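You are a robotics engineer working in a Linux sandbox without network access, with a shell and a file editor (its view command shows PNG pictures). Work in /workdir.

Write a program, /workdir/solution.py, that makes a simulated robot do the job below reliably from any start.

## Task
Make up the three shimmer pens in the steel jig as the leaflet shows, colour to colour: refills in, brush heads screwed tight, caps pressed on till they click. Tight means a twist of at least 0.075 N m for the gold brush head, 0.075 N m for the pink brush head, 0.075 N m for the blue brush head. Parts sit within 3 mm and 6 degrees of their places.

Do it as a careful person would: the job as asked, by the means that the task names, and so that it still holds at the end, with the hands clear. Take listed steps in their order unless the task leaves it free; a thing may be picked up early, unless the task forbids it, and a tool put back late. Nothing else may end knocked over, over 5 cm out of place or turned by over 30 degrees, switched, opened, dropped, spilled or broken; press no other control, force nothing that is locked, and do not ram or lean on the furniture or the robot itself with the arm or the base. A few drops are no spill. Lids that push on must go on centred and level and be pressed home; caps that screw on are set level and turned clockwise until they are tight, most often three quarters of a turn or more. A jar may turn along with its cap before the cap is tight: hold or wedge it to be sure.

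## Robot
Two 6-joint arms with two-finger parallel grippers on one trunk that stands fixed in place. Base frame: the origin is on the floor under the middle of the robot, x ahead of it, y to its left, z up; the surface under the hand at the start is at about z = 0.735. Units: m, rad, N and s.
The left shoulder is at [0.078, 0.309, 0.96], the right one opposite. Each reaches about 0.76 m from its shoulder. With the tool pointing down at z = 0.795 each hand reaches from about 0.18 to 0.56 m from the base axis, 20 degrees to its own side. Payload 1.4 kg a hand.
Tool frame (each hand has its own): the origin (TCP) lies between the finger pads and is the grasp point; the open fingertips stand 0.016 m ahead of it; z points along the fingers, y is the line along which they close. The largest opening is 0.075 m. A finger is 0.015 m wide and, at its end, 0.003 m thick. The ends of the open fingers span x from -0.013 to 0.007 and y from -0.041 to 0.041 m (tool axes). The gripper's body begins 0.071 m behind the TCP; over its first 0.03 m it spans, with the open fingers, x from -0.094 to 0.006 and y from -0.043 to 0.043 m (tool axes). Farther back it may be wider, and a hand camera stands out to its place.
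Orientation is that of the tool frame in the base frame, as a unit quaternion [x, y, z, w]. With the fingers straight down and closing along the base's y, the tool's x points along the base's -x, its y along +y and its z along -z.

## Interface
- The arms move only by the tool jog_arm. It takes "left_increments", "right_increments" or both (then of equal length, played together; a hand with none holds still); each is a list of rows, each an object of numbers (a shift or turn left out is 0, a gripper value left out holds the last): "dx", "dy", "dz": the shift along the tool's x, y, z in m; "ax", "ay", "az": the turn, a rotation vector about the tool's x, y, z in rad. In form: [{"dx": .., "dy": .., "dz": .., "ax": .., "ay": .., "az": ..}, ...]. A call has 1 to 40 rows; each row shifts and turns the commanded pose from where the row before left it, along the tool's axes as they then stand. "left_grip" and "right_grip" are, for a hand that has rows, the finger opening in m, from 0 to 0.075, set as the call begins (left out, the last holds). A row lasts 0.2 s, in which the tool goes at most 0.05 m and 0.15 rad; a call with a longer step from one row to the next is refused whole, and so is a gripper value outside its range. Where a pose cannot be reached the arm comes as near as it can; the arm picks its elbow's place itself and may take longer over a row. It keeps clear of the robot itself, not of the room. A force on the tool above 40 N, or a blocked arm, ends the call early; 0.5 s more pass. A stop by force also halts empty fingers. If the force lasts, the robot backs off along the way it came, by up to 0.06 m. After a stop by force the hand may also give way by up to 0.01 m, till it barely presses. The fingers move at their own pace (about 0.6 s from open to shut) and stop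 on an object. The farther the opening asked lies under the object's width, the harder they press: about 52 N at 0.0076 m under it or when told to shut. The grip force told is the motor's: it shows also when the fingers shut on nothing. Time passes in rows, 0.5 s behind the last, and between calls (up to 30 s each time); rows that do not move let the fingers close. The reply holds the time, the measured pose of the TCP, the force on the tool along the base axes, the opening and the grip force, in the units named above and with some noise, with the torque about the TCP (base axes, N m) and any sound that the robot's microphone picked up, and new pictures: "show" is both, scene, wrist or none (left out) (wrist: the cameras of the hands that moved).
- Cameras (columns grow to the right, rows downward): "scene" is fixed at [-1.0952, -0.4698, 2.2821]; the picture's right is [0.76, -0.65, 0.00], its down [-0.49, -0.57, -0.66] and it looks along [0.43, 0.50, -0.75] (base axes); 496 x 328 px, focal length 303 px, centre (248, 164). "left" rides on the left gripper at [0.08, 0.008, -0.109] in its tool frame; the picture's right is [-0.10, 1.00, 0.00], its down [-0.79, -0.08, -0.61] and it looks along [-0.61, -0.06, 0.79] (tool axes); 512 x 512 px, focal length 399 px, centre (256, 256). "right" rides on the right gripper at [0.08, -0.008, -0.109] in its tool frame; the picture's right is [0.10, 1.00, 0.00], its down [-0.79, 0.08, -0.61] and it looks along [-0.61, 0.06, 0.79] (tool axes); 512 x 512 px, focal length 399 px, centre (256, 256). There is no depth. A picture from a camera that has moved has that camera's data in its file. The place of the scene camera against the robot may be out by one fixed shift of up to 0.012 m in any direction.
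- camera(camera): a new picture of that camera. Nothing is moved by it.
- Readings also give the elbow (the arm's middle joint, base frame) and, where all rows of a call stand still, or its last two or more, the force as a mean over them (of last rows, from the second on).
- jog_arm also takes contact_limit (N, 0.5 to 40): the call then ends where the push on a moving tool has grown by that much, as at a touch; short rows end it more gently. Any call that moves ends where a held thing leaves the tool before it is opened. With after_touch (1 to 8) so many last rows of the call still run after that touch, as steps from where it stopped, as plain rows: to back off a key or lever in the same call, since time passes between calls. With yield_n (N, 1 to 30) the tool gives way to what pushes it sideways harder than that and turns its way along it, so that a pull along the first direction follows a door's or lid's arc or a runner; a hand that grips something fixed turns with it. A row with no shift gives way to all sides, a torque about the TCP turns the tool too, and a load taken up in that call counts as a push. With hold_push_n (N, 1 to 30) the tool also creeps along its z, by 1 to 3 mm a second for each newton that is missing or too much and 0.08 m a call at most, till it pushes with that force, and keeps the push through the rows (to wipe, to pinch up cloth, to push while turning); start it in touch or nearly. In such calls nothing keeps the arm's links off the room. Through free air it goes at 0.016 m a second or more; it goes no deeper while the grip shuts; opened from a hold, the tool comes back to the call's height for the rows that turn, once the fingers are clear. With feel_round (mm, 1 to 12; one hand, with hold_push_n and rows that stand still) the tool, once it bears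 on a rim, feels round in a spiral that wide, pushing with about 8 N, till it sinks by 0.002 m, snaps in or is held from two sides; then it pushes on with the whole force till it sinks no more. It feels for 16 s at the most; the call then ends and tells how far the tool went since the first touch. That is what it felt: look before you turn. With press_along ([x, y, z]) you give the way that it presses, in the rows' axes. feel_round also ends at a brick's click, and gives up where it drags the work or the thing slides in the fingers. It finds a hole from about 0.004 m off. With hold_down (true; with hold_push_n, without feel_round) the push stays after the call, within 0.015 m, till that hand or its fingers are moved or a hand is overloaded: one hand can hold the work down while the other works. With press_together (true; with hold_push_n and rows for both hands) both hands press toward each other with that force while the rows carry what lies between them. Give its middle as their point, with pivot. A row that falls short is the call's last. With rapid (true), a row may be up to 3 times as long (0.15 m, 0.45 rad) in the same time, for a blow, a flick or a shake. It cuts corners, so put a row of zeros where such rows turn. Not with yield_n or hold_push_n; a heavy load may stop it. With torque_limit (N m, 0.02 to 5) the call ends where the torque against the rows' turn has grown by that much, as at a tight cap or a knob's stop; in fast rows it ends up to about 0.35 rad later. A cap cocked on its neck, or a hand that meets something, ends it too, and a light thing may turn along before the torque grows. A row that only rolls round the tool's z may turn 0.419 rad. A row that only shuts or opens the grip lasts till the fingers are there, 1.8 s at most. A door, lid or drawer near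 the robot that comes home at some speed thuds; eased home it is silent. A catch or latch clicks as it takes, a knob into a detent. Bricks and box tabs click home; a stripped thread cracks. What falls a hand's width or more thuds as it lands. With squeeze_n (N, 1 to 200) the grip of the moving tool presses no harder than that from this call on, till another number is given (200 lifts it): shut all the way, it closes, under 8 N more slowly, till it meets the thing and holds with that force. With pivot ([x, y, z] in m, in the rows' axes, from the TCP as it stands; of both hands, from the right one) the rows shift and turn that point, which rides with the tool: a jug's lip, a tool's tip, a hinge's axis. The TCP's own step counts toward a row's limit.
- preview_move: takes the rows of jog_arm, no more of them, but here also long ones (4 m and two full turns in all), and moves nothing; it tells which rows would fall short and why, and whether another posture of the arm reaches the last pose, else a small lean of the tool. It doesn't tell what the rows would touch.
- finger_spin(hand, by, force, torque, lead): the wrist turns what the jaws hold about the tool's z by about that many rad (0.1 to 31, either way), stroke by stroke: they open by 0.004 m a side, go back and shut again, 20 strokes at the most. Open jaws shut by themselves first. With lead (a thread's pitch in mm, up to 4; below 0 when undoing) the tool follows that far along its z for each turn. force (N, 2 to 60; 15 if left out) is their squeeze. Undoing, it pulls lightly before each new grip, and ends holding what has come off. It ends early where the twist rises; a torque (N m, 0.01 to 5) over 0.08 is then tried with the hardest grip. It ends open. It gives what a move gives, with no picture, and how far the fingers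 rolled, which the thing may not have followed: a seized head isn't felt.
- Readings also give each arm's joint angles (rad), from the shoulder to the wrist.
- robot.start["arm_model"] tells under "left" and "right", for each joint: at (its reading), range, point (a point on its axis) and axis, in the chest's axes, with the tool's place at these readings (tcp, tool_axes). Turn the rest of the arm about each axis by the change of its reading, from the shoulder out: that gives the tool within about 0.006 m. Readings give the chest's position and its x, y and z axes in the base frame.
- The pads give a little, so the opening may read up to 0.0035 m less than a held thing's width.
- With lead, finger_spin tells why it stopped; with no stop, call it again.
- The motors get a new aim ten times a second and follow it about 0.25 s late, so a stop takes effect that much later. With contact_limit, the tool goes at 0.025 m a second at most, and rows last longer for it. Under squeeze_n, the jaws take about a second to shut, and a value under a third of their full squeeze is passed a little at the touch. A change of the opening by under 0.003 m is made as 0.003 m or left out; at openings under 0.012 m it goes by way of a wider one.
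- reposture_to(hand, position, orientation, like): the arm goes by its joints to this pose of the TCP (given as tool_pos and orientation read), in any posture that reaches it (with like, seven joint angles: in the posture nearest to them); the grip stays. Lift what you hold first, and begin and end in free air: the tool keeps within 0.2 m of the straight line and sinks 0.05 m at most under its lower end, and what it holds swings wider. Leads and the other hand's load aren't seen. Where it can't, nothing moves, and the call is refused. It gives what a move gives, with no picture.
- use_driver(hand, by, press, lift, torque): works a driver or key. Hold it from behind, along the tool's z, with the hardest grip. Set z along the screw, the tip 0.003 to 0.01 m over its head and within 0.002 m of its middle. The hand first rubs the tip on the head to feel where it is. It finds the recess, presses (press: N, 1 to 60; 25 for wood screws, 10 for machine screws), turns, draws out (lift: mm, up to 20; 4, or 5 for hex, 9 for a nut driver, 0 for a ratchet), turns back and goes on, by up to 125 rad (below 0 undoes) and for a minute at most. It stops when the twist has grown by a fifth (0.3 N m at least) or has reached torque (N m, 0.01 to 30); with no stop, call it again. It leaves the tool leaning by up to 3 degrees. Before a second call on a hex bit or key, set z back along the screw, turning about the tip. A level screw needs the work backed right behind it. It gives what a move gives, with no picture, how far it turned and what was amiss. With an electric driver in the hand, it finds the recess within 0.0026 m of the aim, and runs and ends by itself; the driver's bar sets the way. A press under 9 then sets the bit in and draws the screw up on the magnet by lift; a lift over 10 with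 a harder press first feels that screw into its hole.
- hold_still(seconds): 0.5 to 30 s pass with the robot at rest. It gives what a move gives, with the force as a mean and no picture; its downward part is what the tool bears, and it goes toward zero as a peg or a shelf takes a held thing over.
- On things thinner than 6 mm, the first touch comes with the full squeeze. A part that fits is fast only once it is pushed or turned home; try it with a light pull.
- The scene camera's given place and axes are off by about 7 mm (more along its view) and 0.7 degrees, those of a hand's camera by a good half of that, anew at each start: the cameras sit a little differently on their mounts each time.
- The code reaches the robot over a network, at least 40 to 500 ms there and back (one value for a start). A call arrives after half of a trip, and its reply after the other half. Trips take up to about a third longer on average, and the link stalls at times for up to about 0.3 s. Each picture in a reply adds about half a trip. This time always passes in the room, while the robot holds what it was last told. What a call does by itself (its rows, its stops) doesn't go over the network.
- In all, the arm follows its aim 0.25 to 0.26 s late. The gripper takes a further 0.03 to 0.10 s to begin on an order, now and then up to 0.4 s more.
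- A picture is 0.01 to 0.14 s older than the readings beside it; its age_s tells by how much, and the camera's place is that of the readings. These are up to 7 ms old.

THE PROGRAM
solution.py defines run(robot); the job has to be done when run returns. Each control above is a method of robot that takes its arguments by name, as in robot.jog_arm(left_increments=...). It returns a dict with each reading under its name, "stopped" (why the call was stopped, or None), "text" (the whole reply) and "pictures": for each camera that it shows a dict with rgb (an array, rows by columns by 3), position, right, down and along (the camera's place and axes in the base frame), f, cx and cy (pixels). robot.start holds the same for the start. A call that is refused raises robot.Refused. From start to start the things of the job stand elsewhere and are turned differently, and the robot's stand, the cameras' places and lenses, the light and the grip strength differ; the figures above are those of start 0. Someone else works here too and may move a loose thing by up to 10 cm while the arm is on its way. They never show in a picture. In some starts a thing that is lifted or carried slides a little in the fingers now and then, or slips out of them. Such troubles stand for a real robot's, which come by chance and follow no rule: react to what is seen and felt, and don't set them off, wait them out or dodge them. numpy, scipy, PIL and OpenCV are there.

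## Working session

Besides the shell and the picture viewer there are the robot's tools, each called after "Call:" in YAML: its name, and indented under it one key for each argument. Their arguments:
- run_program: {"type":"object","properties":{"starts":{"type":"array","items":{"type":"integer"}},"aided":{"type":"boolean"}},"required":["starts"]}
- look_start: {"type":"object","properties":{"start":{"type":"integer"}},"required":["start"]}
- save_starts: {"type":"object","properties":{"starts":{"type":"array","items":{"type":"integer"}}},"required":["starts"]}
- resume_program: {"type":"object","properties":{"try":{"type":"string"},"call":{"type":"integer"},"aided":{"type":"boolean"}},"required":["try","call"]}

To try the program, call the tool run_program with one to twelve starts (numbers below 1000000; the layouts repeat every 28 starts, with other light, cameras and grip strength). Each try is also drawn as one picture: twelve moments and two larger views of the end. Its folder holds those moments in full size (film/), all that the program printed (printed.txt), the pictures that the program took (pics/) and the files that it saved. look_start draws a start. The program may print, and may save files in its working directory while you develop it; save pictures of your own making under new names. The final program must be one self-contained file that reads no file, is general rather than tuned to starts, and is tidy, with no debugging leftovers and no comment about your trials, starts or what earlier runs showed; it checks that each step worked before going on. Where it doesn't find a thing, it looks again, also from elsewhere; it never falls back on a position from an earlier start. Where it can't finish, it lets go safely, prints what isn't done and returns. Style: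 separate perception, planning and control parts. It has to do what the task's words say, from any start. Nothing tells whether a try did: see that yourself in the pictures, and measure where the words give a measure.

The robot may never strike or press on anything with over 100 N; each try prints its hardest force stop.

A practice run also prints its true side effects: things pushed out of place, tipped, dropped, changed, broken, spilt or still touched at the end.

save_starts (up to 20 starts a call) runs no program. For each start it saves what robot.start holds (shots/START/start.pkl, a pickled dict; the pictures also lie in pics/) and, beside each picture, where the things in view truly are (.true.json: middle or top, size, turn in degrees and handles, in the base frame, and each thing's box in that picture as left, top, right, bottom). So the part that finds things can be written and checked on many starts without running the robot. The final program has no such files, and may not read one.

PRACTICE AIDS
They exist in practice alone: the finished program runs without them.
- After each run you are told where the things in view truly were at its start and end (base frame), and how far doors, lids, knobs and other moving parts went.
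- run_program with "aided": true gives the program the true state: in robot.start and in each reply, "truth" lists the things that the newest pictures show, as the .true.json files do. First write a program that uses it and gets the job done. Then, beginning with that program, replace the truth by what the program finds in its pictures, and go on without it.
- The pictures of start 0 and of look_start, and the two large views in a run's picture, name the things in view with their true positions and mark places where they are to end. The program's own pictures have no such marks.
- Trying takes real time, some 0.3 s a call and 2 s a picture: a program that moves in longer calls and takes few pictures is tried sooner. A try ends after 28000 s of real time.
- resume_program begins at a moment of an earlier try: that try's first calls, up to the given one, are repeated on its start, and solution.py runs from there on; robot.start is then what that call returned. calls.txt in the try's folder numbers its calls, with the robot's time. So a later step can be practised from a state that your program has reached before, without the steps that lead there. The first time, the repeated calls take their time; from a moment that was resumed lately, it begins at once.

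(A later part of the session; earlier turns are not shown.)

```bash
cd /workdir; cat dev/src/04_* | tail -n +331
```

```text
# ---- the jig and the mat ----

PLAN_CORNER, PLAN_STEP, PLAN_SHAPE = np.array([0.2, -0.7]), 0.002, (290, 700)


def plan_map(views, paint, z):
    """A paint's likeness over a level plane as the views show it, and how many show each place."""
    cells = np.moveaxis(np.indices(PLAN_SHAPE), 0, -1)
    points = np.dstack([PLAN_CORNER + PLAN_STEP * cells, np.full(PLAN_SHAPE, z)])
    total, seen = np.zeros(PLAN_SHAPE, np.float32), np.zeros(PLAN_SHAPE, np.float32)
    for view in views:
        uv = view.project(points)
        shown = sample(view.open_map(), uv)
        total += shown * sample(view.paint_map(paint), uv)
        seen += shown
    return total / np.maximum(seen, 1), seen


def peaks(field, least):
    """The places of a plan map's tops."""
    field = cv2.GaussianBlur(field, (0, 0), 3)
    cells = np.argwhere((field >= cv2.dilate(field, np.ones((11, 11)))) & (field > least))
    return PLAN_CORNER + PLAN_STEP * cells[np.argsort(-field[tuple(cells.T)])[:12]]


def fit_jig(jig, views, spread, blockers=(), reaches=(9, 5, 2.5, 2)):
    """Fit the rims of the jig's colour tags and the near rims of its sockets."""
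    def marks(where):
        for view in views:
            hiding = [(*solid, 0.001) for solid in list(blockers) + view.hands]
            for colour, y in jig.sockets.items():
                tag, rim = apply(where, TAG_CORNERS + y * Y), apply(where, SOCKET_CORNERS + y * Y)
                after = np.roll(rim, -1, axis=0)
                near = unit(rim + after - 2 * rim.mean(axis=0)) @ unit(view.eye - rim[0]) > 0.2
                for starts, ends, paint in ((tag[:-1], tag[1:], colour), (rim[near], after[near], "dark")):
                    points, normals = along_segments(view, starts, ends, 2.5)
                    seen = unhidden(view, points, hiding)
                    yield view, points[seen], normals[seen], paint
    return fit_pose(marks, jig.pose, spread, jig.pose[:3, 3], reaches)


def find_jig(views, blockers=()):
    """The jig, known by its three tags in a row with a socket beside each; or None."""
    top = MAT_Z + JIG_HEIGHT
    tags = [peaks(plan_map(views, colour, top)[0], 0.3) for colour in COLOURS]
    best = None
    for places in itertools.product(*tags):
        places = np.array(places)
        middle = places.mean(axis=0)
        along = np.linalg.svd(places - middle)[2][0]
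        steps = np.round((places - middle) @ along / SOCKET_PITCH)
        if sorted(steps) != [-1, 0, 1] or np.abs(middle + SOCKET_PITCH * np.outer(steps, along) - places).max() > 0.009:
            continue
        for sign in (-1, 1):
            turn = rot((azimuth(sign * along) - np.pi / 2) * Z)
            jig = Jig(pose(np.r_[middle, top] - turn @ TAG_CORNERS.mean(axis=0), turn),
                      dict(zip(COLOURS, sign * steps * SOCKET_PITCH)))
            fit = fit_jig(jig, views, [0.01, 0.01, 0.0003, 0.001, 0.001, 0.1], blockers, (14, 9, 5, 2.5, 2))
            if fit.support > 0.55 and (best is None or fit.count > best[0]):
                best = fit.count, Jig(fit.pose, jig.sockets)


def find_mat(views):
    """The mat, as far as the views show it."""
    green, seen = plan_map(views, "mat", MAT_Z)
    green = cv2.morphologyEx(((green > 0.6) & (seen >= 1)).astype(np.uint8), cv2.MORPH_OPEN, np.ones((5, 5), np.uint8))
    extent = []
    for axis in (0, 1):
        lines = np.nonzero(green.sum(axis=1 - axis) >= 12)[0]
        extent.append(PLAN_CORNER[axis] + PLAN_STEP * (lines[[0, -1]] + (-1, 1)))
    return Mat(*np.transpose(extent))


# ---- the parts ----

def likeness(views, kind, colour, origins, axes):
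    """How well parts so placed would explain the paints seen, about 0 to 1, and how much of
    them is seen, in whole views."""
    step = 1 + len(kind.heights) // 16
    heights, radii, paints = kind.heights[::step], kind.radii[::step], kind.paints[::step]
    body, count = paints == "body", len(heights)
    across = np.r_[-0.6 * radii, 0 * radii, 0.6 * radii, -radii - 0.003, radii + 0.003, np.tile([-0.5, 0, 0.5], 2) * kind.radius]
    inside = np.arange(len(across)) < 3 * count
    own = np.r_[np.tile(body, 3), np.zeros(2 * count + 6, bool)]
    white = np.r_[np.zeros(count, bool), paints == "white", np.zeros(3 * count + 6, bool)]
    groups = np.array([own, white, inside & ~own, ~inside], np.float32)
    groups[3, -6:] = 2.0
    sums, weights, shown = 0.0, 0.0, 0.0
    for view in views:
        sight = view.eye - origins - axes * kind.length / 2
        distance = np.linalg.norm(sight, axis=1, keepdims=True)
        near = np.minimum(0.3 / distance, 1.5) * ramp(distance, 0.52, 0.42)
        cosine = np.abs((unit(sight) * axes).sum(axis=1, keepdims=True))
        beyond = (0.003 + radii[[0, -1]] * cosine) / np.sqrt(np.maximum(1 - cosine ** 2, 0.1))
        along = np.hstack([np.tile(heights, (len(origins), 5)),
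                           np.repeat((0, kind.length) + beyond * (-1, 1), 3, axis=1)])
        uv = view.project(origins[:, None] + along[..., None] * axes[:, None]
                          + across[:, None] * unit(np.cross(axes, sight))[:, None])
        racked = (axes[:, 2:] > 0.9) & (origins[:, 2:] + along < MAT_Z + 0.027) & (kind.length > 0.06)
        seen = sample(view.open_map(), uv) * near * ~racked
        like = sample(view.paint_map(colour), uv) * seen
        terms = like @ groups.T
        if white.any():
            terms[:, 1] = (sample(view.paint_map("white"), uv[:, white]) * seen[:, white]).sum(axis=1)
        sums, weights, shown = sums + terms, weights + seen @ groups.T, shown + seen.mean(axis=1)
    shares = sums / (weights + 0.3)
    worth = np.array([1.0 - 0.15 * white.any(), 0.15, -0.25, -0.9])
    return shares @ worth, shown


def guesses(views, kind, colour, mat, around, count):
    """The likeliest ways in which a part may lie or stand, within (place, radius) if given."""
    anchor = 0.013 if kind is HEAD else kind.length / 2
    pitches = (0.0, -NOSE_DOWN) if kind is HEAD else (0.0,)
    lying = [heading(yaw) * np.cos(pitch) + np.sin(pitch) * Z
             for pitch in pitches for yaw in np.arange(0, 2 * np.pi, 10 * DEG if kind.length > 0.06 else 15 * DEG)]
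    origins, axes = [], []
    for height, ways, thin in ((kind.radius, lying, 2), (anchor, [Z, -Z][:1 + (kind is CAP)], 1)):
        cells = np.argwhere(plan_map(views, colour, MAT_Z + height)[0][::thin, ::thin] > 0.45) * thin
        places = PLAN_CORNER + PLAN_STEP * cells
        places = places[places[:, 0] < mat.high[0]]
        if around:
            places = places[np.linalg.norm(places - around[0][:2], axis=1) < around[1]]
        places = np.c_[places, mat.floor(places) + height]
        origins += [places - anchor * way for way in ways]
        axes += [np.tile(way, (len(places), 1)) for way in ways]
    origins, axes = np.vstack(origins), np.vstack(axes)
    if not len(origins):
        return []
    score, shown = np.hstack([likeness(views, kind, colour, origins[i:i + 4000], axes[i:i + 4000])
                              for i in range(0, len(origins), 4000)])
    score, found = score * ramp(shown, -0.4, min(1.2, 0.5 * len(views))), []
    while len(found) < count and score.max() > 0.3:
        i = score.argmax()
        found.append(Part(kind, colour, axis_pose(origins[i], axes[i])))
        score[(np.linalg.norm(origins - origins[i], axis=1) < 0.025) & (axes @ axes[i] > 0.7)] = 0
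    return found


def free_spread(part, shift, rise, tilt):
    """How far a part may be off: round ones cannot be seen to turn about their axis."""
    spin = np.outer(part.axis, part.axis)
    spread = np.diag(np.r_[shift, shift, rise, 0, 0, 0] ** 2)
    spread[3:, 3:] = tilt ** 2 * (np.eye(3) - spin) + (0.25 if part.kind.sides == 6 else 1e-4) ** 2 * spin
    return spread


def resting_spread(part, shift, turn):
    """The same for a part at rest, whose height and slope a single view would only spoil."""
    return free_spread(part, shift, 0.0005, 0.01) if part.upright else [shift, shift, 0.0001, 0.002, 0.002, turn]


def band_evidence(views, cap):
    """From -1 to 1: whether a cap shows its metal band at the end where it should be."""
    total, weight = 0.0, 1e-3
    for view in views:
        sight = view.eye - cap.middle
        side = np.cross(cap.axis, unit(sight))
        angles = np.linspace(-0.9, 0.9, 7)[:, None]
        ring = CAP.radius * (np.cos(angles) * np.cross(unit(side), cap.axis) + np.sin(angles) * unit(side))
        uv = view.project(np.array([cap.at(0.004) + ring, cap.at(CAP.length - 0.004) + ring]))
        seen = sample(view.open_map(), uv).prod(axis=0) * (side @ side) * (0.2 / np.linalg.norm(sight)) ** 2
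        band, body = sample(view.paint_map(cap.colour), uv)
        total, weight = total + (body - band) @ seen, weight + seen.sum()
    return total / (weight + 1)


def presence(views, part):
    """About 0 to 1: how surely the views show a part where it is thought to be."""
    score, shown = likeness(views, part.kind, part.colour, part.pose[None, :3, 3], part.axis[None])
    return score[0] * ramp(shown[0], -0.4, min(1.2, 0.5 * len(views)))


def likeliest(views, part, pivot, turns, shifts):
    """Of all these turns about a pivot and these shifts, what the views make of a part."""
    turns, shifts = np.moveaxis(list(itertools.product(turns, shifts)), 1, 0)
    rotations = Rotation.from_rotvec(turns.copy())
    origins = pivot + rotations.apply(part.at(0) - pivot) + shifts
    score = likeness(views, part.kind, part.colour, origins, rotations.apply(part.axis.copy()))[0]
    best = np.argmax(score - 0.1 * np.linalg.norm(turns, axis=1) - 3 * np.linalg.norm(shifts, axis=1))
    return Part(part.kind, part.colour, shifted(turned(part.pose, turns[best], pivot), shifts[best]))


def find_in_hand(views, part, tool):
    """A part that may have slid and tipped between the fingers."""
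    closing, pinch = tool[:3, 1], part.at((apply(tool, 0.008 * Z) - part.at(0)) @ part.axis)
    shifts = [0.002 * (i * part.axis + j * np.cross(part.axis, closing)) for i in range(-8, 9) for j in range(-4, 5)]
    return likeliest(views, part, pinch, np.outer(np.arange(-32, 33, 4) * DEG, closing), shifts)


def find_perched(views, part):
    """A part that may have stuck, cocked or proud, on the way to its place."""
    turns = np.array(list(itertools.product(range(-30, 31, 6), range(-30, 31, 6), [0]))) * DEG
    shifts = np.array(list(itertools.product((-3, 0, 3), (-3, 0, 3), (-3, 0, 3, 6, 10, 15, 20)))) / 1000
    return likeliest(views, part, part.at(0), turns, shifts)


def best_spin(part, views, blockers):
    """A six-sided part turned about its axis to match its outline."""
    if part.kind.sides != 6:
        return part
    spun = [Part(part.kind, part.colour, part.pose @ pose(rotation=rot(turn * DEG * Z))) for turn in (0, 20, -20)]
    return max(spun, key=lambda p: fit_part(p, views, free_spread(p, 0.003, 0.0005, 0.02), blockers, (5, 2.5)).count)


def sightings(views, kind, colour, mat, blockers=(), around=None):
    """The places where a part may be, as (quality, part), the best first."""
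    found = []
    for part in guesses(views, kind, colour, mat, around, 4):
        useful = [view for view in views if sample(view.open_map(), view.project(part.middle[None]))[0] > 0.5]
        useful = sorted(useful, key=lambda view: np.linalg.norm(view.eye - part.middle))[:4]
        part = best_spin(part, useful, blockers)
        fit = fit_part(part, useful, free_spread(part, 0.004, 0.002, 0.15), blockers)
        part.pose = fit.pose
        balls = part.balls()
        grounded = (abs((balls[:, 2] - balls[:, 3]).min() - mat.floor(part.middle)) < 0.008
                    and all(piece.distance(apply(inv(where), balls[:, :3])).min() > 0 for piece, where in blockers))
        banded = 0.15 * (band_evidence(useful, part) - 0.3) if kind is CAP else 0.0
        found.append(((presence(views, part) * (0.5 + 0.5 * fit.support) + banded) * grounded, part))
    return sorted(found, key=lambda sighting: -sighting[0])


def overlap(one, other):
    a, b = one.balls(), other.balls()
    return (np.linalg.norm(a[:, None, :3] - b[:, :3], axis=2) < 0.6 * (a[:, 3:] + b[:, 3])).any()


def find_parts(views, kinds, colour, mat, known=(), blockers=(), around=None):
    """The parts of one colour that best explain the views together, beside those known."""
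    options = [[(quality, part) for quality, part in sightings(views, kind, colour, mat, blockers, around)
                if quality > 0.36 and not any(overlap(part, other) for other in known)] + [(0.25, None)]
               for kind in kinds]
    trace('options', colour, [[(round(float(q), 2), p and (p.middle[:2] * 1e3).round().tolist()) for q, p in o[:-1]] for o in options])  # DEV
    fitting = [choice for choice in itertools.product(*options)
               if not any(a and b and overlap(a, b) for (_, a), (_, b) in itertools.combinations(choice, 2))]
    return [part for _, part in max(fitting, key=lambda choice: sum(q for q, _ in choice)) if part]
```

```bash
cd /workdir; cat dev/src/05_*
```

```text
# ======================================================================================
# Planning
# ======================================================================================

def along_edges(piece, spacing):
    """Points spaced along the edges of a piece with few corners."""
    on_plane = np.abs(piece.points @ piece.planes[:, :3].T + piece.planes[:, 3]) < 1e-5
    points = []
    for i, j in itertools.combinations(range(len(piece.points)), 2):
        if (on_plane[i] & on_plane[j]).sum() >= 2:
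            a, b = piece.points[[i, j]]
            points.append(np.linspace(a, b, int(np.linalg.norm(b - a) / spacing) + 2))
    return np.unique(np.vstack(points).round(5), axis=0)


BODY_POINTS = np.vstack([along_edges(piece, 0.015) for piece in HAND_BODY])
FINGER_POINTS = np.vstack([along_edges(piece, 0.008) for piece in FINGERS[1]])


def hand_points(opening):
    finger = FINGER_POINTS + opening / 2 * Y
    return np.vstack([BODY_POINTS, finger, finger * (1, -1, 1)])


def arm_balls(arm, q):
    """An arm's forearm and wrist as a row of balls."""
    tool, joints, _ = arm.chain.frames(q)
    joints = apply(arm.calibration.tool(q) @ inv(tool), joints)
    middles = np.vstack([np.linspace(joints[2], joints[3], 6), joints[4], joints[5]])
    return np.c_[middles, np.full(len(middles), 0.045)]


class Space:
    """What an arm has to keep clear of; others are (arm, joint readings, opening), and parts
    that lie loose may 'give' way so far."""
    ARM_MARGIN = 0.03

    def __init__(self, mat, parts, solids, others=(), give=0.0):
        self.mat, self.solids = mat, solids
        balls = [np.zeros((0, 4))] + [part.balls() - (0, 0, 0, 0.0 if part.upright else give) for part in parts]
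        for arm, q, opening in others:
            points = apply(arm.calibration.tool(q), hand_points(opening)[::2])
            balls.append(np.vstack([np.c_[points, np.zeros(len(points))], arm_balls(arm, q)])
                         + (0, 0, 0, self.ARM_MARGIN))
        self.balls = np.vstack(balls)

    def hand_gap(self, tool, opening):
        """The least distance between a hand and anything; its fingertips may come near the floor."""
        own = hand_points(opening)
        points = apply(tool, own)
        gaps = [(points[:, 2] - self.mat.floor(points, 0.003) + 0.008 * ramp(own[:, 2], -0.03, 0.0)).min()]
        gaps += [piece.distance(apply(inv(where), points)).min() for piece, where in self.solids]
        local = apply(inv(tool), self.balls[:, :3])
        near = np.linalg.norm(local + 0.08 * Z, axis=1) < 0.25
        if near.any():
            gaps += [(piece.distance(local[near] - where[:3, 3]) - self.balls[near, 3]).min()
                     for piece, where in hand_solids(np.eye(4), opening)]
        return min(gaps)

    def balls_gap(self, balls, floor=True):
        middles, radii = balls[:, :3], balls[:, 3]
        gaps = [(middles[:, 2] - radii - self.mat.floor(middles, 0.01)).min() if floor else 1.0]
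        gaps += [(piece.distance(apply(inv(where), middles)) - radii).min() for piece, where in self.solids]
        if len(self.balls):
            gaps.append((cdist(middles, self.balls[:, :3]) - radii[:, None] - self.balls[:, 3]).min())
        return min(gaps)

    def gap(self, arm, q, opening, load=None):
        """The same for a whole arm with its load, a part placed in the tool frame."""
        tool, balls = arm.calibration.tool(q), arm_balls(arm, q)
        if load:
            balls = np.vstack([balls, load.moved(tool).balls()])
        return min(self.hand_gap(tool, opening), self.balls_gap(balls))


def reach(arm, tool, room=0.04):
    """Joint readings for a tool pose with some room left to move, or None."""
    if np.linalg.norm(apply(tool, arm.chain.wrist_in_tool) - arm.chain.points[1]) > 0.6:
        return None
    q = arm.calibration.joints(tool)
    return q if q is not None and arm.chain.room(q) > room else None


def line(arm, start, end, step):
    """Joint readings along a straight way of the tool, or None."""
    gap = pose_gap(start, end)
    count = int((np.linalg.norm(gap[:3]) + 0.15 * np.linalg.norm(gap[3:])) / step) + 1
    path = [reach(arm, blend(start, end, (k + 1) / count), 0.0) for k in range(count)]
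    return None if any(q is None for q in path) else path


def route(arm, start, goal, space, opening, load=None):
    """The shortest of some ways through the joints' space that keeps clear, or None."""
    def between(a, b):
        return np.linspace(a, b, int(np.abs(b - a).max() / 0.04) + 2)[1:]

    def risen(q):
        tool = arm.calibration.tool(q)
        inward = unit((arm.chain.points[0] - tool[:3, 3]) * (1, 1, 0))
        shifts = [0.04 * Z, -0.05 * tool[:3, 2], 0.09 * Z + 0.02 * inward, 0.14 * Z + 0.07 * inward]
        found = [reach(arm, shifted(tool, shift), 0.0) for shift in shifts]
        return [[q]] + [[q, above] for above in found if above is not None]

    @functools.cache
    def least_gap(a, b):
        return min(space.gap(arm, q, opening, load) for q in between(np.array(a), np.array(b)))

    high = np.r_[(start[0] + goal[0]) / 2, 0.1, 1.5, 1.0, arm.chain.rest[4], 0.0]
    ends = [min(0.02, space.gap(arm, q, opening, load)) for q in (start, goal)]
    ways = [(first, middle, last[::-1]) for first in risen(start) for last in risen(goal) for middle in ([], [high])]
    ways.sort(key=lambda way: np.abs(np.diff(sum(way, []), axis=0)).max(axis=1).sum())
    for wanted in (0.016, 0.008):
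        for first, middle, last in ways:
            stops = first + middle + last
            needs = np.full(len(stops) - 1, wanted)
            needs[0] = min(needs[0], ends[0] - 0.001) if len(first) > 1 or len(stops) == 2 else wanted
            needs[-1] = min(needs[-1], ends[1] - 0.001) if len(last) > 1 or len(stops) == 2 else needs[-1]
            if all(least_gap(tuple(a), tuple(b)) >= need for a, b, need in zip(stops, stops[1:], needs)):
                return stops[1:]
    return None


def fewest_turns(effect, gap, scatter, within):
    """Joint turns that close a gap, by as few joints as pays: each one that moves adds its scatter."""
    levers = np.linalg.norm(effect, axis=0)

    def trial(joints):
        turns = np.zeros(6)
        turns[joints] = np.linalg.lstsq(effect[:, joints], gap, rcond=None)[0]
        left = np.linalg.norm(gap - effect @ turns)
        return np.hypot(left, np.linalg.norm((levers * (scatter + 0.35 * np.abs(turns)))[joints])), left, joints, turns

    cost, left, joints, turns = np.inf, np.inf, [], None
    while len(joints) < 6 and left > within:
        more = min((trial(joints + [joint]) for joint in range(6) if joint not in joints), key=lambda t: t[0])
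        if more[0] > cost:
            break
        cost, left, joints, turns = more
    return turns


# ---- views ----

def viewing_pose(arm, target, bearing, slope, distance, row):
    """The tool pose whose camera looks along a bearing, so steeply down, and has the target so far
    above its picture's middle (an angle)."""
    axes = tool_axes(bearing, 52 * DEG + row - slope) @ arm.mount[:3, :3]
    return pose(target - distance * (axes @ rot(row * X) @ Z), axes) @ inv(arm.mount)


def plan_view(arm, points, space, bearings, slope, distance, hiding=()):
    """Joint readings from which the camera sees some points about as wished, or None.

    'bearings' pairs each way of looking with what it costs, reckoned in degrees off the wish.
    """
    points = np.atleast_2d(points)
    choices = itertools.product(bearings, (0, -10, 10, -20, 20), (1.0, 1.2, 1.45), (15, 22, 8))
    for (bearing, _), tip, scale, row in sorted(choices, key=lambda c: c[0][1] + abs(c[1]) + 70 * c[2] + abs(c[3] - 15)):
        tool = viewing_pose(arm, points.mean(axis=0), bearing, slope + tip * DEG, distance * scale, row * DEG)
        eye = (tool @ arm.mount)[:3, 3]
        if any(piece.hides(apply(inv(where), eye), apply(inv(where), points), grow).any() for piece, where, grow in hiding):
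            continue
        q = reach(arm, tool)
        if q is not None and space.gap(arm, q, OPEN) > 0.018:
            return q
    return None


def about(bearing):
    return [(bearing + turn * DEG, abs(turn)) for turn in (0, 15, -15, 30, -30, 50, -50)]


def across(bearing):
    """Ways of looking that cross a first one."""
    return [(bearing + turn * DEG, abs(abs(turn) - 90) ** 2 / 60) for turn in range(-150, 151, 12) if abs(turn) >= 30]


# ---- grips ----

@dataclass
class Style:
    """How a kind of part is held: so high up it, so far ahead of the TCP at least, coming in so wide open."""
    height: float
    depth: float
    opening: float


STYLES = {BARREL: Style(0.066, 0.002, 0.036), REFILL: Style(0.080, 0.009, 0.026),
          HEAD: Style(0.012, 0.008, 0.04), CAP: Style(0.024, 0.006, 0.04)}
APPROACH = 0.035
OVERHEAD = 0.018
ROOMY, TIGHT = 0.018, 0.009


@dataclass
class Hold:
    """A way to take a part: the tool's pose, and the part as it will then sit in the tool frame."""
    tool: np.ndarray
    opening: float
    load: Part
    cost: float = 0.0

    @property
    def lean(self):
        """The tool's lean once the part is held upright."""
        return np.arctan2(-self.load.axis[0], -self.load.axis[2])

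    @property
    def lift(self):
        return 0.04 if self.load.moved(self.tool).upright else 0.025


def grasp_pose(point, bearing, lean, depth):
    return pose(point, tool_axes(bearing, lean)) @ pose(-depth * Z)


def spins(kind):
    return np.arange(0, 360, 60 if kind is BARREL else 10) * DEG


def holds(part, mat, spare, rough=False):
    """The ways to take a part, the fingers coming in with so much to spare if it lies.

    Rough ones, askew or by its ends, only serve to lay it elsewhere.
    """
    style = STYLES[part.kind]
    if abs(part.axis[2]) > 0.8:
        point = part.at(style.height) if part.axis[2] > 0 else part.middle
        for bearing, lean in itertools.product(azimuth(part.pose[:3, 0]) + spins(part.kind), range(10, 66, 5)):
            tool = grasp_pose(point, bearing, lean * DEG, style.depth)
            load = part.moved(inv(tool))
            load.pose = turned(load.pose, swing(load.axis, load.axis * (1, 0, 1)), style.depth * Z)
            yield Hold(tool, style.opening, load, lean * DEG)
        return
    point = part.at(style.height) if not rough or part.kind is HEAD else part.middle
    turns = (0,) if not rough else (0, 90, 180, 270) if part.kind is CAP else (0, 180)
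    skews = (0, 12, -12, 24, -24, 36, -36) if rough else (0,)
    for turn, skew, lean in itertools.product(turns, skews, range(-36, 53 if rough else 9, 4)):
        opening = min(OPEN, (part.kind.length if turn % 180 else 2 * part.kind.radius) + spare + 0.0004 * abs(skew))
        bearing = azimuth(part.axis) + turn * DEG
        tips = apply(grasp_pose(point, bearing + skew * DEG, lean * DEG, 0), hand_points(opening)[len(BODY_POINTS):])
        lack = 0.28 * part.kind.radius - (tips[:, 2] - mat.floor(tips, 0.002)).min()
        depth = max(style.depth, lack / np.cos(lean * DEG))
        if depth < 0.0148:
            load = part.moved(inv(grasp_pose(point, bearing, lean * DEG, depth)))
            yield Hold(grasp_pose(point, bearing + skew * DEG, lean * DEG, depth), opening, load,
                       abs(skew) / 12 + 0.5 * bool(turn % 180) + rough * abs(lean - 10) * DEG)


def strain(arm, space, tools, opening):
    """From 0 up: how near these tool poses take the hand to things and the joints to their ends."""
    readings = []
    for tool in tools:
        readings.append(reach(arm, tool, 0.05))
        if readings[-1] is None:
            return np.inf
    gap = min(space.hand_gap(tool, opening) for tool in tools)
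    if gap < 0.005:
        return np.inf
    room = min(arm.chain.room(q) for q in readings)
    yaw = abs(readings[0][4] - arm.chain.rest[4])
    return 120 * max(0.014 - gap, 0) + 6 * max(0.22 - room, 0) + 0.5 * yaw


def taking_strain(arm, space, hold):
    tools = [hold.tool, hold.tool @ pose(-APPROACH * Z), shifted(hold.tool, hold.lift * Z)]
    return hold.cost + strain(arm, space, tools, hold.opening)


def plan_placing(arm, space, load, socket):
    """The least strain of joining a held part to the pen in a socket, and the part's axes for it."""
    fitting, options = FITTINGS[load.kind], []
    for spin in spins(load.kind):
        tool = socket @ pose(fitting.rest * Z, rot(spin * Z)) @ inv(load.pose)
        if tool[:3, 2] @ unit((socket[:3, 3] - arm.chain.points[0]) * (1, 1, 0)) > -0.05:
            above = shifted(tool, (fitting.mouths[0][0] + OVERHEAD - fitting.rest) * Z)
            options.append((strain(arm, space, [tool, above, tool @ pose(-APPROACH * Z)], STYLES[load.kind].opening),
                            socket[:3, :3] @ rot(spin * Z)))
    return min(options, key=lambda option: option[0], default=(np.inf, None))


class Fetching:
    """Plans how one arm gets a part in a grip that can seat it."""

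    def __init__(self, arm, part, socket, space, pen_space, spare):
        self.arm, self.part, self.socket, self.spare = arm, part, socket, spare
        self.space, self.pen_space = space, pen_space
        self.placing = {}

    def direct(self, part):
        """The least strain of taking and seating a part that is so placed, and the hold for it."""
        best = np.inf, None
        for hold in holds(part, self.space.mat, self.spare):
            if 8 * DEG < hold.lean < 79 * DEG:
                key = round(hold.lean / (2 * DEG))
                taking = taking_strain(self.arm, self.space, hold) if self.placing.get(key, 0) < np.inf else np.inf
                if taking < best[0]:
                    if key not in self.placing:
                        self.placing[key] = (plan_placing(self.arm, self.pen_space, hold.load, self.socket)[0]
                                             + 2.5 * max(hold.lean - 60 * DEG, 0))
                    best = min(best, (taking + self.placing[key], hold), key=lambda option: option[0])
        return best

    def relay(self):
        """A hold, and a tool pose that lays the part where it can be taken directly; or None."""
        options = [(taking_strain(self.arm, self.space, hold), hold)
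                   for hold in holds(self.part, self.space.mat, self.spare, rough=True)]
        options = sorted((option for option in options if option[0] < np.inf), key=lambda option: option[0])
        for _, hold in options[:40:5]:
            tool = self.laying(hold.load, hold.opening)
            if tool is not None:
                return hold, tool
        return None

    def laying(self, load, opening):
        """The tool pose that best lays a held part on the mat for taking it again, or None."""
        mat, foot = self.space.mat, self.arm.chain.points[0]
        margin = load.kind.length / 2 + 0.008
        places = np.array(list(itertools.product(*[np.arange(low + margin, high - margin, 0.02)
                                                   for low, high in zip(mat.low, mat.high)])))
        places = np.c_[places, np.full(len(places), MAT_Z + load.kind.radius + 0.0005)]
        spare = np.array([self.space.balls_gap(np.r_[place, 0.0][None], False) for place in places])
        distance = np.linalg.norm((places - foot)[:, :2], axis=1)
        order = np.argsort(distance + 0.1 * np.linalg.norm(places - self.part.middle, axis=1) - np.minimum(spare, 0.07))
        lean = 20 * DEG if abs(load.axis[1]) > 0.7 else -wrap(np.arctan2(load.axis[2], load.axis[0]), np.pi)
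        found = []
        for place in [places[i] for i in order if spare[i] > 0.035 and distance[i] < 0.48][:30]:
            for turn in range(-100, 101, 25):
                tool = pose(rotation=tool_axes(azimuth(place - foot) + turn * DEG, lean))
                tool = shifted(tool, place - apply(tool, load.middle))
                laid = load.moved(tool)
                if self.space.balls_gap(laid.balls(), False) > 0.018:
                    cost = strain(self.arm, self.space, [tool, tool @ pose(-APPROACH * Z)], opening)
                    for rest in laid.rests():
                        cost += self.direct(rest)[0] if cost < np.inf else 0
                    found += [(cost, tool)] if cost < np.inf else []
            if len(found) >= 6:
                break
        return min(found, key=lambda option: option[0])[1] if found else None


# ---- working on a part that sits on its pen ----

@dataclass
class Working:
    """Fingers round an upright part, leaning so far, coming from a first bearing and turning to a last."""
    lean: float
    first: float
    last: float
    DEPTH = 0.007
    OPENING = 0.035

    def tool(self, point, share=0.0):
        return grasp_pose(point, self.first + share * (self.last - self.first), self.lean, self.DEPTH)


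def plan_strokes(arm, space, point):
    """The cost and the way of the longest easy clockwise stroke about an upright axis."""
    bearings = azimuth(point - arm.chain.points[0]) + np.arange(60, -61, -7.5) * DEG
    best = np.inf, None
    for lean in np.arange(22, 55, 4) * DEG:
        tools = [grasp_pose(point, bearing, lean, Working.DEPTH) for bearing in bearings]
        easy = [strain(arm, space, [tool, tool @ pose(-APPROACH * Z)], Working.OPENING) < 1.6 for tool in tools]
        for good, run in itertools.groupby(range(len(easy)), easy.__getitem__):
            first, *_, last = 2 * list(run)
            sweep = bearings[first] - bearings[last]
            if good and sweep > 25 * DEG and 1.5 * lean - sweep < best[0]:
                best = 1.5 * lean - sweep, Working(lean, bearings[first], bearings[last])
    return best


def plan_press(arm, space, point):
    """The cost and the way of a push straight down; the less the hand leans, the less its wrist gives."""
    best = np.inf, None
    for lean, turn in itertools.product(np.arange(12, 45, 3) * DEG, (0, 15, -15, 30, -30)):
        bearing = azimuth(point - arm.chain.points[0]) + turn * DEG
        tool = grasp_pose(point, bearing, lean, Working.DEPTH)
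        cost = 6 * lean + strain(arm, space, [tool, tool @ pose(-APPROACH * Z)], Working.OPENING)
        if cost < best[0]:
            best = cost, Working(lean, bearing, bearing)
    return best
```

```bash
cd /workdir; cat dev/src/07_*; cat dev/src/08_*
```

```text
# ======================================================================================
# Control
# ======================================================================================

class Trouble(Exception):
    """A step did not work."""


def jog_row(A, B):
    return dict(zip(("dx", "dy", "dz", "ax", "ay", "az"), map(float, to_twist(inv(A) @ B))))


class Arm:
    """One arm, steered by its joints: each is a soft spring with friction, so its aim has to
    lead it by a lag that depends on its load and on the way it goes."""
    FRICTION = np.array([0.006, -0.002, 0.008, 0.010, 0.0106, 0.011])
    FRICTION_BY_LEVER = np.array([0.0, 0.063, 0.022, 0.066, 0.073, 0.0])
    SAG = np.array([0.0, 0.0034, -0.0054, 0.001, 0.0, 0.0])
    SAG_BY_LEVER = np.array([0.0, 0.018, -0.017, 0.052, 0.176, 0.0])
    SLIDING = np.array([0.5, 1.0, 1.0, 1.0, 1.0, 1.0])
    GAP_WEIGHT = np.array([1.0, 1.0, 0.6, 0.02, 0.02, 0.02])
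    KICK = np.array([2.0, 1.5, 1.35, 1.3, 1.45, 1.25])
    KICK_SCATTER = np.array([0.002, 0.0007, 0.0008, 0.0008, 0.0005, 0.0005])

    def __init__(self, rig, side):
        start = rig.robot.start
        self.rig, self.side = rig, side
        self.chain = Chain(start["arm_model"][side], np.round(start["chest position"], 2))
        self.calibration = Calibration(self.chain)
        self.aim = self.chain.rest.copy()
        self.kick = np.zeros((3, 6))
        self.tints = []
        self.load = None
        self.read(start)
        self.mount = inv(self.chain.forward(self.q)) @ picture_pose(start["pictures"][side])

    def read(self, reply):
        """Join the coarse joint readings and the fine tool reading."""
        q = np.array(reply[self.side + "_joint angles"])[JOINTS]
        tool = pose(reply[self.side + "_tool_pos"], Rotation.from_quat(reply[self.side + "_orientation"]).as_matrix())
        weight = np.r_[[12.0] * 3, [1.0] * 3]
        jacobian = self.chain.jacobian(q) * weight[:, None]
        self.q = q + np.linalg.solve(jacobian.T @ jacobian + np.eye(6),
                                     jacobian.T @ (pose_gap(self.chain.forward(q), tool) * weight))
        self.opening = reply[self.side + "_gripper_width"]
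        self.torque = np.array(reply[self.side + "_ft_torque"])

    @property
    def tool(self):
        return self.calibration.tool(self.q, self.aim - self.q)

    @property
    def holding(self):
        return self.load is not None and self.opening > self.load.kind.radius

    def sag_and_friction(self, q):
        """The lead at which the joints rest easy, and how much more makes them slide."""
        lever = self.chain.jacobian(q, Calibration.HAND_MIDDLE)[2]
        return self.SAG + self.SAG_BY_LEVER * lever, self.FRICTION + self.FRICTION_BY_LEVER * np.abs(lever)

    def easy_aim(self, q):
        return q + self.sag_and_friction(q)[0]

    def push_lead(self, q, point, force):
        """The lead that makes a point of the tool push down so hard."""
        return -force * self.chain.jacobian(q, point)[2] / STIFFNESS

    def send(self, aims, opening=None, rests=0, **options):
        """Lead the joints' aim through a list of angles."""
        rows = []
        for last, aim in zip([self.aim] + aims, aims):
            gap = pose_gap(self.chain.forward(last), self.chain.forward(aim))
            count = int(max(np.linalg.norm(gap[:3]) / 0.035, np.linalg.norm(gap[3:]) / 0.11,
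                            np.abs(aim - last).max() / 0.11)) + 1
            poses = [self.chain.forward(q) for q in np.linspace(last, aim, count + 1)]
            rows += [jog_row(A, B) for A, B in zip(poses, poses[1:])]
        rows += [{"dx": 0.0}] * rests
        if opening is not None:
            options[self.side + "_grip"] = float(opening)
        for first in range(0, len(rows), 40):
            stopped = self.rig.call("jog_arm", **{self.side + "_increments": rows[first:first + 40]}, **options)
            if stopped:
                self.take_aim()
                raise Trouble(f"the {self.side} arm was {stopped}")
        self.aim = ([self.aim] + aims)[-1].copy()
        if self.load and not self.holding:
            raise Trouble(f"the {self.load} left the fingers")

    def take_aim(self):
        """Set the aim outright to where the arm stands; rows alone let it drift."""
        aim = np.clip(self.easy_aim(self.q), *self.chain.limits.T)
        tool = self.chain.forward(aim)
        if not self.rig.call("reposture_to", hand=self.side, position=tool[:3, 3].tolist(),
                             orientation=Rotation.from_matrix(tool[:3, :3]).as_quat().tolist(),
                             like=np.insert(aim, 2, 0.0).tolist()):
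            self.aim = aim

    def relax(self):
        self.send([self.easy_aim(self.q)])

    def drive(self, path, opening=None, point=None, force=0.0):
        """Run through joint readings in one go, a point of the tool pushing down so hard."""
        def aim_at(q, way):
            sag, friction = self.sag_and_friction(q)
            return q + sag + way * friction * self.SLIDING + (self.push_lead(q, point, force) if force else 0.0)

        self.kick *= 0.5
        ways = np.clip(np.diff([self.q] + path, axis=0) / 0.004, -1, 1)
        self.send([aim_at(self.q, ways[0])] + [aim_at(q, way) for q, way in zip(path, ways)], opening)

    def follow(self, path, opening=None):
        self.drive(path, opening)
        self.relax()

    def slide(self, tool, step=0.006):
        """Take the tool straight to a pose, so far in each row."""
        path = line(self, self.tool, tool, step)
        if path is None:
            raise Trouble(f"the {self.side} arm cannot go straight there")
        self.follow(path)

    def grip(self, opening, squeeze=20.0):
        self.send([], opening, rests=3, squeeze_n=float(squeeze))

    def nudge(self, gap, point, within):
        """Close a small gap at a point of the tool. A steady lead would make a joint stick and
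        then jump, so each gets a short kick, whose strength is learnt from what the last ones did."""
        effect = self.chain.jacobian(self.q, point) * self.GAP_WEIGHT[:, None]
        step = fewest_turns(effect, gap * self.GAP_WEIGHT, self.KICK_SCATTER, within / 2)
        sag, friction = self.sag_and_friction(self.q)
        way, before, joints = np.sign(step).astype(int), self.q, np.arange(6)
        strength = self.KICK * friction + self.kick[way, joints] + 2.0 * np.minimum(np.abs(step), 0.012)
        self.send([before + sag + way * strength, before + sag])
        short = way * (step - (self.q - before))
        self.kick[way, joints] += np.clip(1.3 * short, -0.3 * friction, 0.2 * friction)

    def settle(self, tool, point=(0, 0, 0), within=0.001, tries=6):
        """Bring a point of the tool to its place, as far as the readings tell."""
        for _ in range(tries):
            gap = pose_gap(self.tool @ pose(point), tool @ pose(point))
            miss = np.linalg.norm(gap * self.GAP_WEIGHT)
            if miss < within:
                break
            if miss > 0.005:
                self.slide(tool, 0.003)
            else:
                self.nudge(gap, point, within)

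    def dipping(self, point, depth):
        """The shift of a point of the tool that sinks so deep by the shoulder alone."""
        way = self.chain.jacobian(self.q, point)[:3, 1]
        return way * depth / -way[2]

    def dip(self, point, depth):
        """Lower a point of the tool by the shoulder alone: the other joints stick, so its way is known."""
        turn = np.eye(6)[1] * depth / -self.chain.jacobian(self.q, point)[2, 1]
        sag, friction = self.sag_and_friction(self.q)
        start = self.q + sag + np.sign(turn) * friction
        self.send([start + turn * share for share in (0.2, 0.6, 1.0, 1.2)])
        self.relax()


class Rig:
    """The robot with both arms, their cameras and its microphone."""

    def __init__(self, robot):
        self.robot = robot
        self.arms = [Arm(self, "left"), Arm(self, "right")]
        self.left, self.right = self.arms
        self.heard = []

    def other(self, arm):
        return self.right if arm is self.left else self.left

    def call(self, name, **arguments):
        """Make a move; gives why it was refused or stopped, or None."""
        try:
            reply = getattr(self.robot, name)(**arguments)
        except self.robot.Refused as refusal:
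            trace('REFUSED', name, refusal)  # DEV
            return f"refused: {refusal}"
        self.reply = reply  # DEV
        for arm in self.arms:
            arm.read(reply)
        if reply.get("heard"):
            self.heard.append(str(reply["heard"]))
        return reply["stopped"]

    def picture(self, arm):
        return self.robot.camera(camera=arm.side)["pictures"][arm.side]

    def look(self, arm):
        """A new view from a hand. Where it shows the grid, the arm's model learns from it."""
        view = View(self.picture(arm), arm.tool @ arm.mount)
        tint = np.median(arm.tints, axis=0) if arm.tints else np.ones(3)
        view.rgb /= tint
        found = locate_on_grid(view)
        if found:
            camera, doubt, colour = found
            seen = arm.calibration.learn(arm.q, arm.aim - arm.q, camera @ inv(arm.mount), doubt)
            if seen is not None:
                view.camera, view.doubt = seen @ arm.mount, doubt
                if len(arm.tints) < 7:
                    arm.tints.append(tint * colour / MAT_RGB)
                    view.rgb *= tint / np.median(arm.tints, axis=0)
        view.hands = [solid for each in self.arms for solid in hand_solids(each.tool, each.opening)]
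        logview(view, arm)  # DEV
        return view
# ======================================================================================
# Keeping track of the desk
# ======================================================================================

SIBLINGS = {BARREL: (BARREL, REFILL), REFILL: (BARREL, REFILL), HEAD: (HEAD, CAP), CAP: (HEAD, CAP)}


class PenMoved(Trouble):
    """The jig, or the pen in it, is not where it was."""


class Bench:
    """What is known of the desk, and the looking and moving that keeps it up to date."""
    # Views of one arm's half of the desk: ahead of and beside the jig, the turn and the slope.
    SWEEP = ((0.1, 0.17, 0.6, 50), (-0.1, 0.17, -0.6, 72), (0.02, 0.23, 0.0, 55),
             (-0.12, 0.36, -0.4, 72), (0.1, 0.35, -0.6, 50))
    # Views of the desk's middle: so far to the arm's own side, the turn and the slope.
    MIDDLE = ((0.13, 0.0, 60), (0.06, 0.3, 53), (0.0, -0.3, 47), (-0.04, 0.3, 42),
              (0.2, 0.3, 55), (-0.1, 0.0, 40), (0.08, -0.4, 62), (0.0, 0.0, 55))

    def __init__(self, rig):
        self.rig = rig
        self.mat = Mat(np.array([0.2, -1.0]), np.array([0.76, 1.0]))
        self.jig = None
        self.parts = {}
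        self.last_seen = {}
        self.pens = {}
        self.joined = set()
        self.stands = [(box((0.25, 0.8), (-0.8, 0.8), (0.7, 0.85)), np.eye(4))]

    def things(self, *skip):
        return [part for part in [*self.parts.values(), *self.pens.values()] if part not in skip]

    def solids(self):
        leaflet = (BACKDROP, pose((self.mat.high[0] + 0.012, 0, MAT_Z)))
        return self.stands + [leaflet] + (self.jig.solids() if self.jig else [])

    def space(self, *skip, others=(), give=0.0):
        return Space(self.mat, self.things(*skip), self.solids(), others, give)

    def blockers(self, *skip):
        return self.solids() + [solid for part in self.things(*skip) for solid in part.solids()]

    def nearest_arms(self, place):
        return sorted(self.rig.arms, key=lambda arm: np.linalg.norm(place - arm.chain.points[0]))

    def pen_point(self, colour, height):
        """The point so high over a socket's floor, along the pen if there is one."""
        pen = self.pens.get(colour)
        return apply(pen.pose if pen else self.jig.socket(colour), height * Z)

    def near_pen(self, colour, place):
        return np.linalg.norm((place - self.pen_point(colour, 0.05))[:2]) < 0.025

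    def sits(self, part):
        """Whether a part is on its pen or in its socket, as far down as it goes by its own weight."""
        fitting = FITTINGS[part.kind]
        miss = part.at(0) - self.pen_point(part.colour, fitting.rest)
        return (part.axis[2] > np.cos(7 * DEG) and np.linalg.norm(miss[:2]) < 0.003
                and fitting.home - fitting.rest - 0.003 < miss[2] < 0.0028)

    def forget(self, part):
        """Keep no more of a part than where to begin looking for it."""
        self.parts.pop((part.kind, part.colour), None)
        self.last_seen[part.kind, part.colour] = part.middle

    def join(self, kind, colour):
        """Count a part as one with its pen from now on."""
        part = self.parts.pop((kind, colour))
        self.pens[colour] = Part(FITTINGS[kind].pen, colour, self.pens.get(colour, part).pose)
        self.joined.add((kind, colour))

    # ---- moving about ----

    def travel(self, arm, q, opening=None):
        other = self.rig.other(arm)
        space = self.space(others=[(other, other.q, other.opening)])
        stops = None if q is None else route(arm, arm.q, q, space, max(arm.opening, opening or 0), arm.load)
        if stops is None:
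            raise Trouble(f"there is no clear way for the {arm.side} arm")
        arm.follow(stops, opening)
        arm.take_aim()

    def park(self, arm):
        q = np.r_[0.1 * np.sign(arm.chain.points[0, 1]), 0.1, 1.6, 1.2, arm.chain.rest[4], 0.0]
        if np.abs(arm.q - q).max() > 0.1:
            self.travel(arm, q)

    def look_at(self, arm, points, turn=0.0, slope=55 * DEG, distance=0.32):
        """A view of some points, turned so far from the arm's own bearing: a list of one or none."""
        other = self.rig.other(arm)
        bearing = azimuth(np.atleast_2d(points).mean(axis=0) - arm.chain.points[0]) + turn
        q = plan_view(arm, points, self.space(others=[(other, other.q, other.opening)]), about(bearing), slope, distance)
        if q is None:
            return []
        self.travel(arm, q, OPEN)
        return [self.rig.look(arm)]

    def look_closely(self, point, slope, distance):
        """Two views of a point from well apart, by the nearer arm."""
        arm = self.nearest_arms(point)[0]
        self.park(self.rig.other(arm))
        return [view for turn in (0.55, -0.55) for view in self.look_at(arm, point, turn, slope, distance)]

    def watch(self, arm, points, tools, skip):
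        """Bring the other hand's camera to where it sees these points across this hand's own view."""
        eye = self.rig.other(arm)
        readings = [q for q in map(arm.calibration.joints, tools) if q is not None] + [arm.q]
        space = self.space(others=[(arm, q, STYLES[arm.load.kind].opening) for q in readings])
        hiding = [(*solid, 0.0) for solid in hand_solids(tools[0], arm.opening)]
        hiding += [(*solid, 0.008) for part in self.things(skip) for solid in part.solids()]
        self.travel(eye, plan_view(eye, points, space, across(azimuth(tools[0][:3, 1]) - np.pi / 2),
                                   35 * DEG, 0.22, hiding), OPEN)

    # ---- finding things ----

    def learn_mount(self, arm):
        """Find how the camera sits on the hand, from the fingers that it sees."""
        side = np.sign(arm.chain.points[0, 1])
        for y, slope in ((0.15, 60), (0.05, 50), (0.25, 68)):
            self.travel(arm, plan_view(arm, (0.52, y * side, MAT_Z), self.space(), about(-0.3 * side), slope * DEG, 0.33))
            shots = []
            for opening in (0.035, OPEN):
                arm.grip(opening)
                shots.append((self.rig.picture(arm), arm.opening))
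            mount, support = fit_mount(shots, arm.mount)
            trace('mount', arm.side, support)  # DEV
            if support > 0.6:
                arm.mount = mount
                return
        raise Trouble(f"the {arm.side} camera does not show its fingers clearly")

    def look_for_jig(self, arm):
        """The jig as one arm's camera finds it, and the views taken for that."""
        side, views = np.sign(arm.chain.points[0, 1]), []
        for count, (y, turn, slope) in enumerate(self.MIDDLE, 1):
            views += [view for view in self.look_at(arm, (0.52, y * side, MAT_Z), turn * side, slope * DEG) if view.on_grid]
            jig = find_jig(views) if count >= 4 and len(views) >= 2 else None
            if jig:
                return jig, views
        raise Trouble("the jig is not to be seen")

    def sweep(self, arm, shift=0.0):
        side, centre = np.sign(arm.chain.points[0, 1]), self.jig.pose[:3, 3]
        return [view for x, y, turn, slope in self.SWEEP
                for view in self.look_at(arm, centre + (x, y * side, -JIG_HEIGHT), (turn + shift) * side, slope * DEG)]

    def note(self, views, kinds, colour, around=None):
        """Look for the loose ones among these parts in some views, and record what is found."""
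        kinds = [kind for kind in kinds if (kind, colour) not in self.joined]
        known = [part for part in self.things() if part.colour != colour or part.kind not in kinds]
        found = find_parts(views, kinds, colour, self.mat, [part for part in known if part.colour == colour],
                           self.jig.solids(), around)
        for part in found:
            self.parts = {key: other for key, other in self.parts.items() if other in known or not overlap(part, other)}
        self.parts.update({(part.kind, colour): part for part in found})
        return {part.kind: part for part in found}

    def survey(self):
        """Calibrate both arms on one and the same grid, and find the jig, the mat and the parts."""
        halves = []
        for arm in self.rig.arms:
            self.learn_mount(arm)
            jig, views = self.look_for_jig(arm)
            if halves:
                cells = np.round((self.jig.pose - jig.pose)[:3, 3] / GRID_PITCH) * GRID_PITCH
                arm.calibration.move_world(cells)
                for view in views:
                    view.move(cells)
                trace('jig', cells, (self.jig.pose - jig.pose)[:3, 3] * 1e3)  # DEV
            else:
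                self.jig = jig
            halves.append(views + self.sweep(arm))
            self.park(arm)
        self.mat = find_mat(halves[0] + halves[1])
        for kinds, order in (((BARREL, REFILL), halves), ((HEAD, CAP), halves[::-1])):
            for colour, views in itertools.product(COLOURS, order):
                missing = [kind for kind in kinds if (kind, colour) not in self.parts]
                if missing:
                    self.note(views, missing, colour)
        self.stands = [(STAND, pose(part.at(0))) for part in self.things() if part.upright and part.kind in SIBLINGS[BARREL]]
        case('survey', halves[0] + halves[1], None, self)  # DEV

    def find(self, kind, colour, place):
        """Look closely for a part where it should be, where its like is, round about, and all over."""
        others = [part.middle for (other, hue), part in self.parts.items()
                  if hue == colour and other is not kind and other in SIBLINGS[kind]]
        spots = [] if place is None else [(place, 0.04), (place, 0.15)]
        for spot, radius in spots + [(spot, 0.04) for spot in others]:
            views = self.look_closely(spot, 55 * DEG, 0.19 + radius)
            case('find', views, Part(kind, colour, pose(spot)), self)  # DEV
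            part = self.note(views, SIBLINGS[kind], colour, (spot, radius)).get(kind) if views else None
            for v in views: shot(v, 'find', [part] if part else [], spot if radius < 0.1 else None)  # DEV
            if part:
                return part if radius < 0.1 else self.find_again(part)
        for shift, arm in itertools.product((0.0, 0.4), self.nearest_arms(self.jig.pose[:3, 3] if place is None else place)):
            self.park(self.rig.other(arm))
            views = self.sweep(arm, shift) + self.look_for_jig(arm)[1]
            part = self.note(views, SIBLINGS[kind], colour).get(kind)
            if part:
                return self.find_again(part)
        self.parts.pop((kind, colour), None)
        raise Trouble(f"the {colour} {kind.name} is not to be seen")

    def find_again(self, part):
        """Make sure of a part that was seen from afar."""
        views = self.look_closely(part.middle, 55 * DEG, 0.23)
        near = self.note(views, SIBLINGS[part.kind], part.colour, (part.middle, 0.04)).get(part.kind) if views else None
        for v in views: shot(v, 'again', [near] if near else [], part.middle)  # DEV
        if near is None:
            raise Trouble(f"the {part} is not where it seemed to be")
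        return near

    def find_jig_again(self, arm):
        """See where the jig stands now; its pens have gone with it."""
        jig = self.look_for_jig(arm)[0]
        by = jig.socket(COLOURS[0]) @ inv(self.jig.socket(COLOURS[0]))
        for pen in self.pens.values():
            pen.pose = by @ pen.pose
        self.jig = jig

    # ---- looking at the pens ----

    def follow_pen(self, colour, views, hiding):
        """Follow a pen as it rocks in its socket, and shift each view till it has the pen's top in its place."""
        pen = self.pens.get(colour)
        hiding = [solid for solid in self.blockers(pen) + hiding if pen or solid[0] is not JIG_BLOCK]
        top = pen.kind.length * Z if pen else self.jig.sockets[colour] * Y

        def fit_in(some, shift, tilt, height):
            if pen is None:
                return fit_jig(self.jig, some, [shift, shift, shift / 3, 0.001, 0.001, tilt / 10], hiding)
            return fit_part(pen, some, free_spread(pen, shift, shift / 2, tilt), hiding, (9, 5, 2.5, 2), pen.at(height))

        sure = [view for view in views if view.doubt < 0.0004]
        fit = fit_in(sure, 0.0006, 0.025, 0.01)
        self.note_ = ['%.2f' % fit.support]  # DEV
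        if fit.support > 0.35:
            (pen or self.jig).pose = fit.pose
        fits = [fit_in([view], 0.001 if view in sure else 0.003, 0.015, top[2]) for view in views]
        for view, fit in zip(views, fits):
            self.note_.append('%.2f/%d d%.2f' % (fit.support, fit.count, view.doubt * 1e3) + str(apply((pen or self.jig).pose, top) * 1e3 - apply(fit.pose, top) * 1e3))  # DEV
            if fit.support > 0.3:
                view.move(apply((pen or self.jig).pose, top) - apply(fit.pose, top))
        if not any(fit.support > 0.3 for fit in fits):
            for v in views: shot(v, 'pen?', [pen] if pen else [], self.pen_point(colour, 0.05))  # DEV
            raise PenMoved(f"the place of the {colour} pen is not as it was")

    def see_on_pen(self, kind, colour, views):
        """A part as the views show it on its pen or in its socket, seated or not; or None."""
        base = self.pens[colour].pose if colour in self.pens else self.jig.socket(colour)
        part = Part(kind, colour, base @ pose(FITTINGS[kind].rest * Z))
        self.forget(part)
        if not views:
            return None
        case('rest', views, part, self)  # DEV
        self.follow_pen(colour, views, part.solids() if kind is not REFILL else [])
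        part.pose = shifted(part.pose, self.pen_point(colour, FITTINGS[kind].rest) - part.at(0))
        blockers, reaches = self.blockers(), (9, 5, 2.5, 2)
        fit = fit_part(part, views, free_spread(part, 0.0006, 0.003, 0.02), blockers, reaches)
        if fit.support < 0.5:
            perched = find_perched(views, part)
            other = fit_part(perched, views, free_spread(perched, 0.002, 0.003, 0.06), blockers, reaches)
            trace(' perched %.2f' % other.support, other.count, 'plain %.2f' % fit.support, fit.count)  # DEV
            fit = fit.unless(other) if other.support > fit.support else fit
        part.pose = fit.pose
        trace(' rest', self.note_, '%.2f' % fit.support, fit.count, (part.at(0) - self.pen_point(colour, FITTINGS[kind].rest)) * 1e3, part.axis)  # DEV
        for v in views: shot(v, 'rest', [part], part.at(0.7 * kind.length))  # DEV
        if fit.support < 0.28 or fit.count < 12:
            return None
        self.parts[kind, colour] = part
        return part
```

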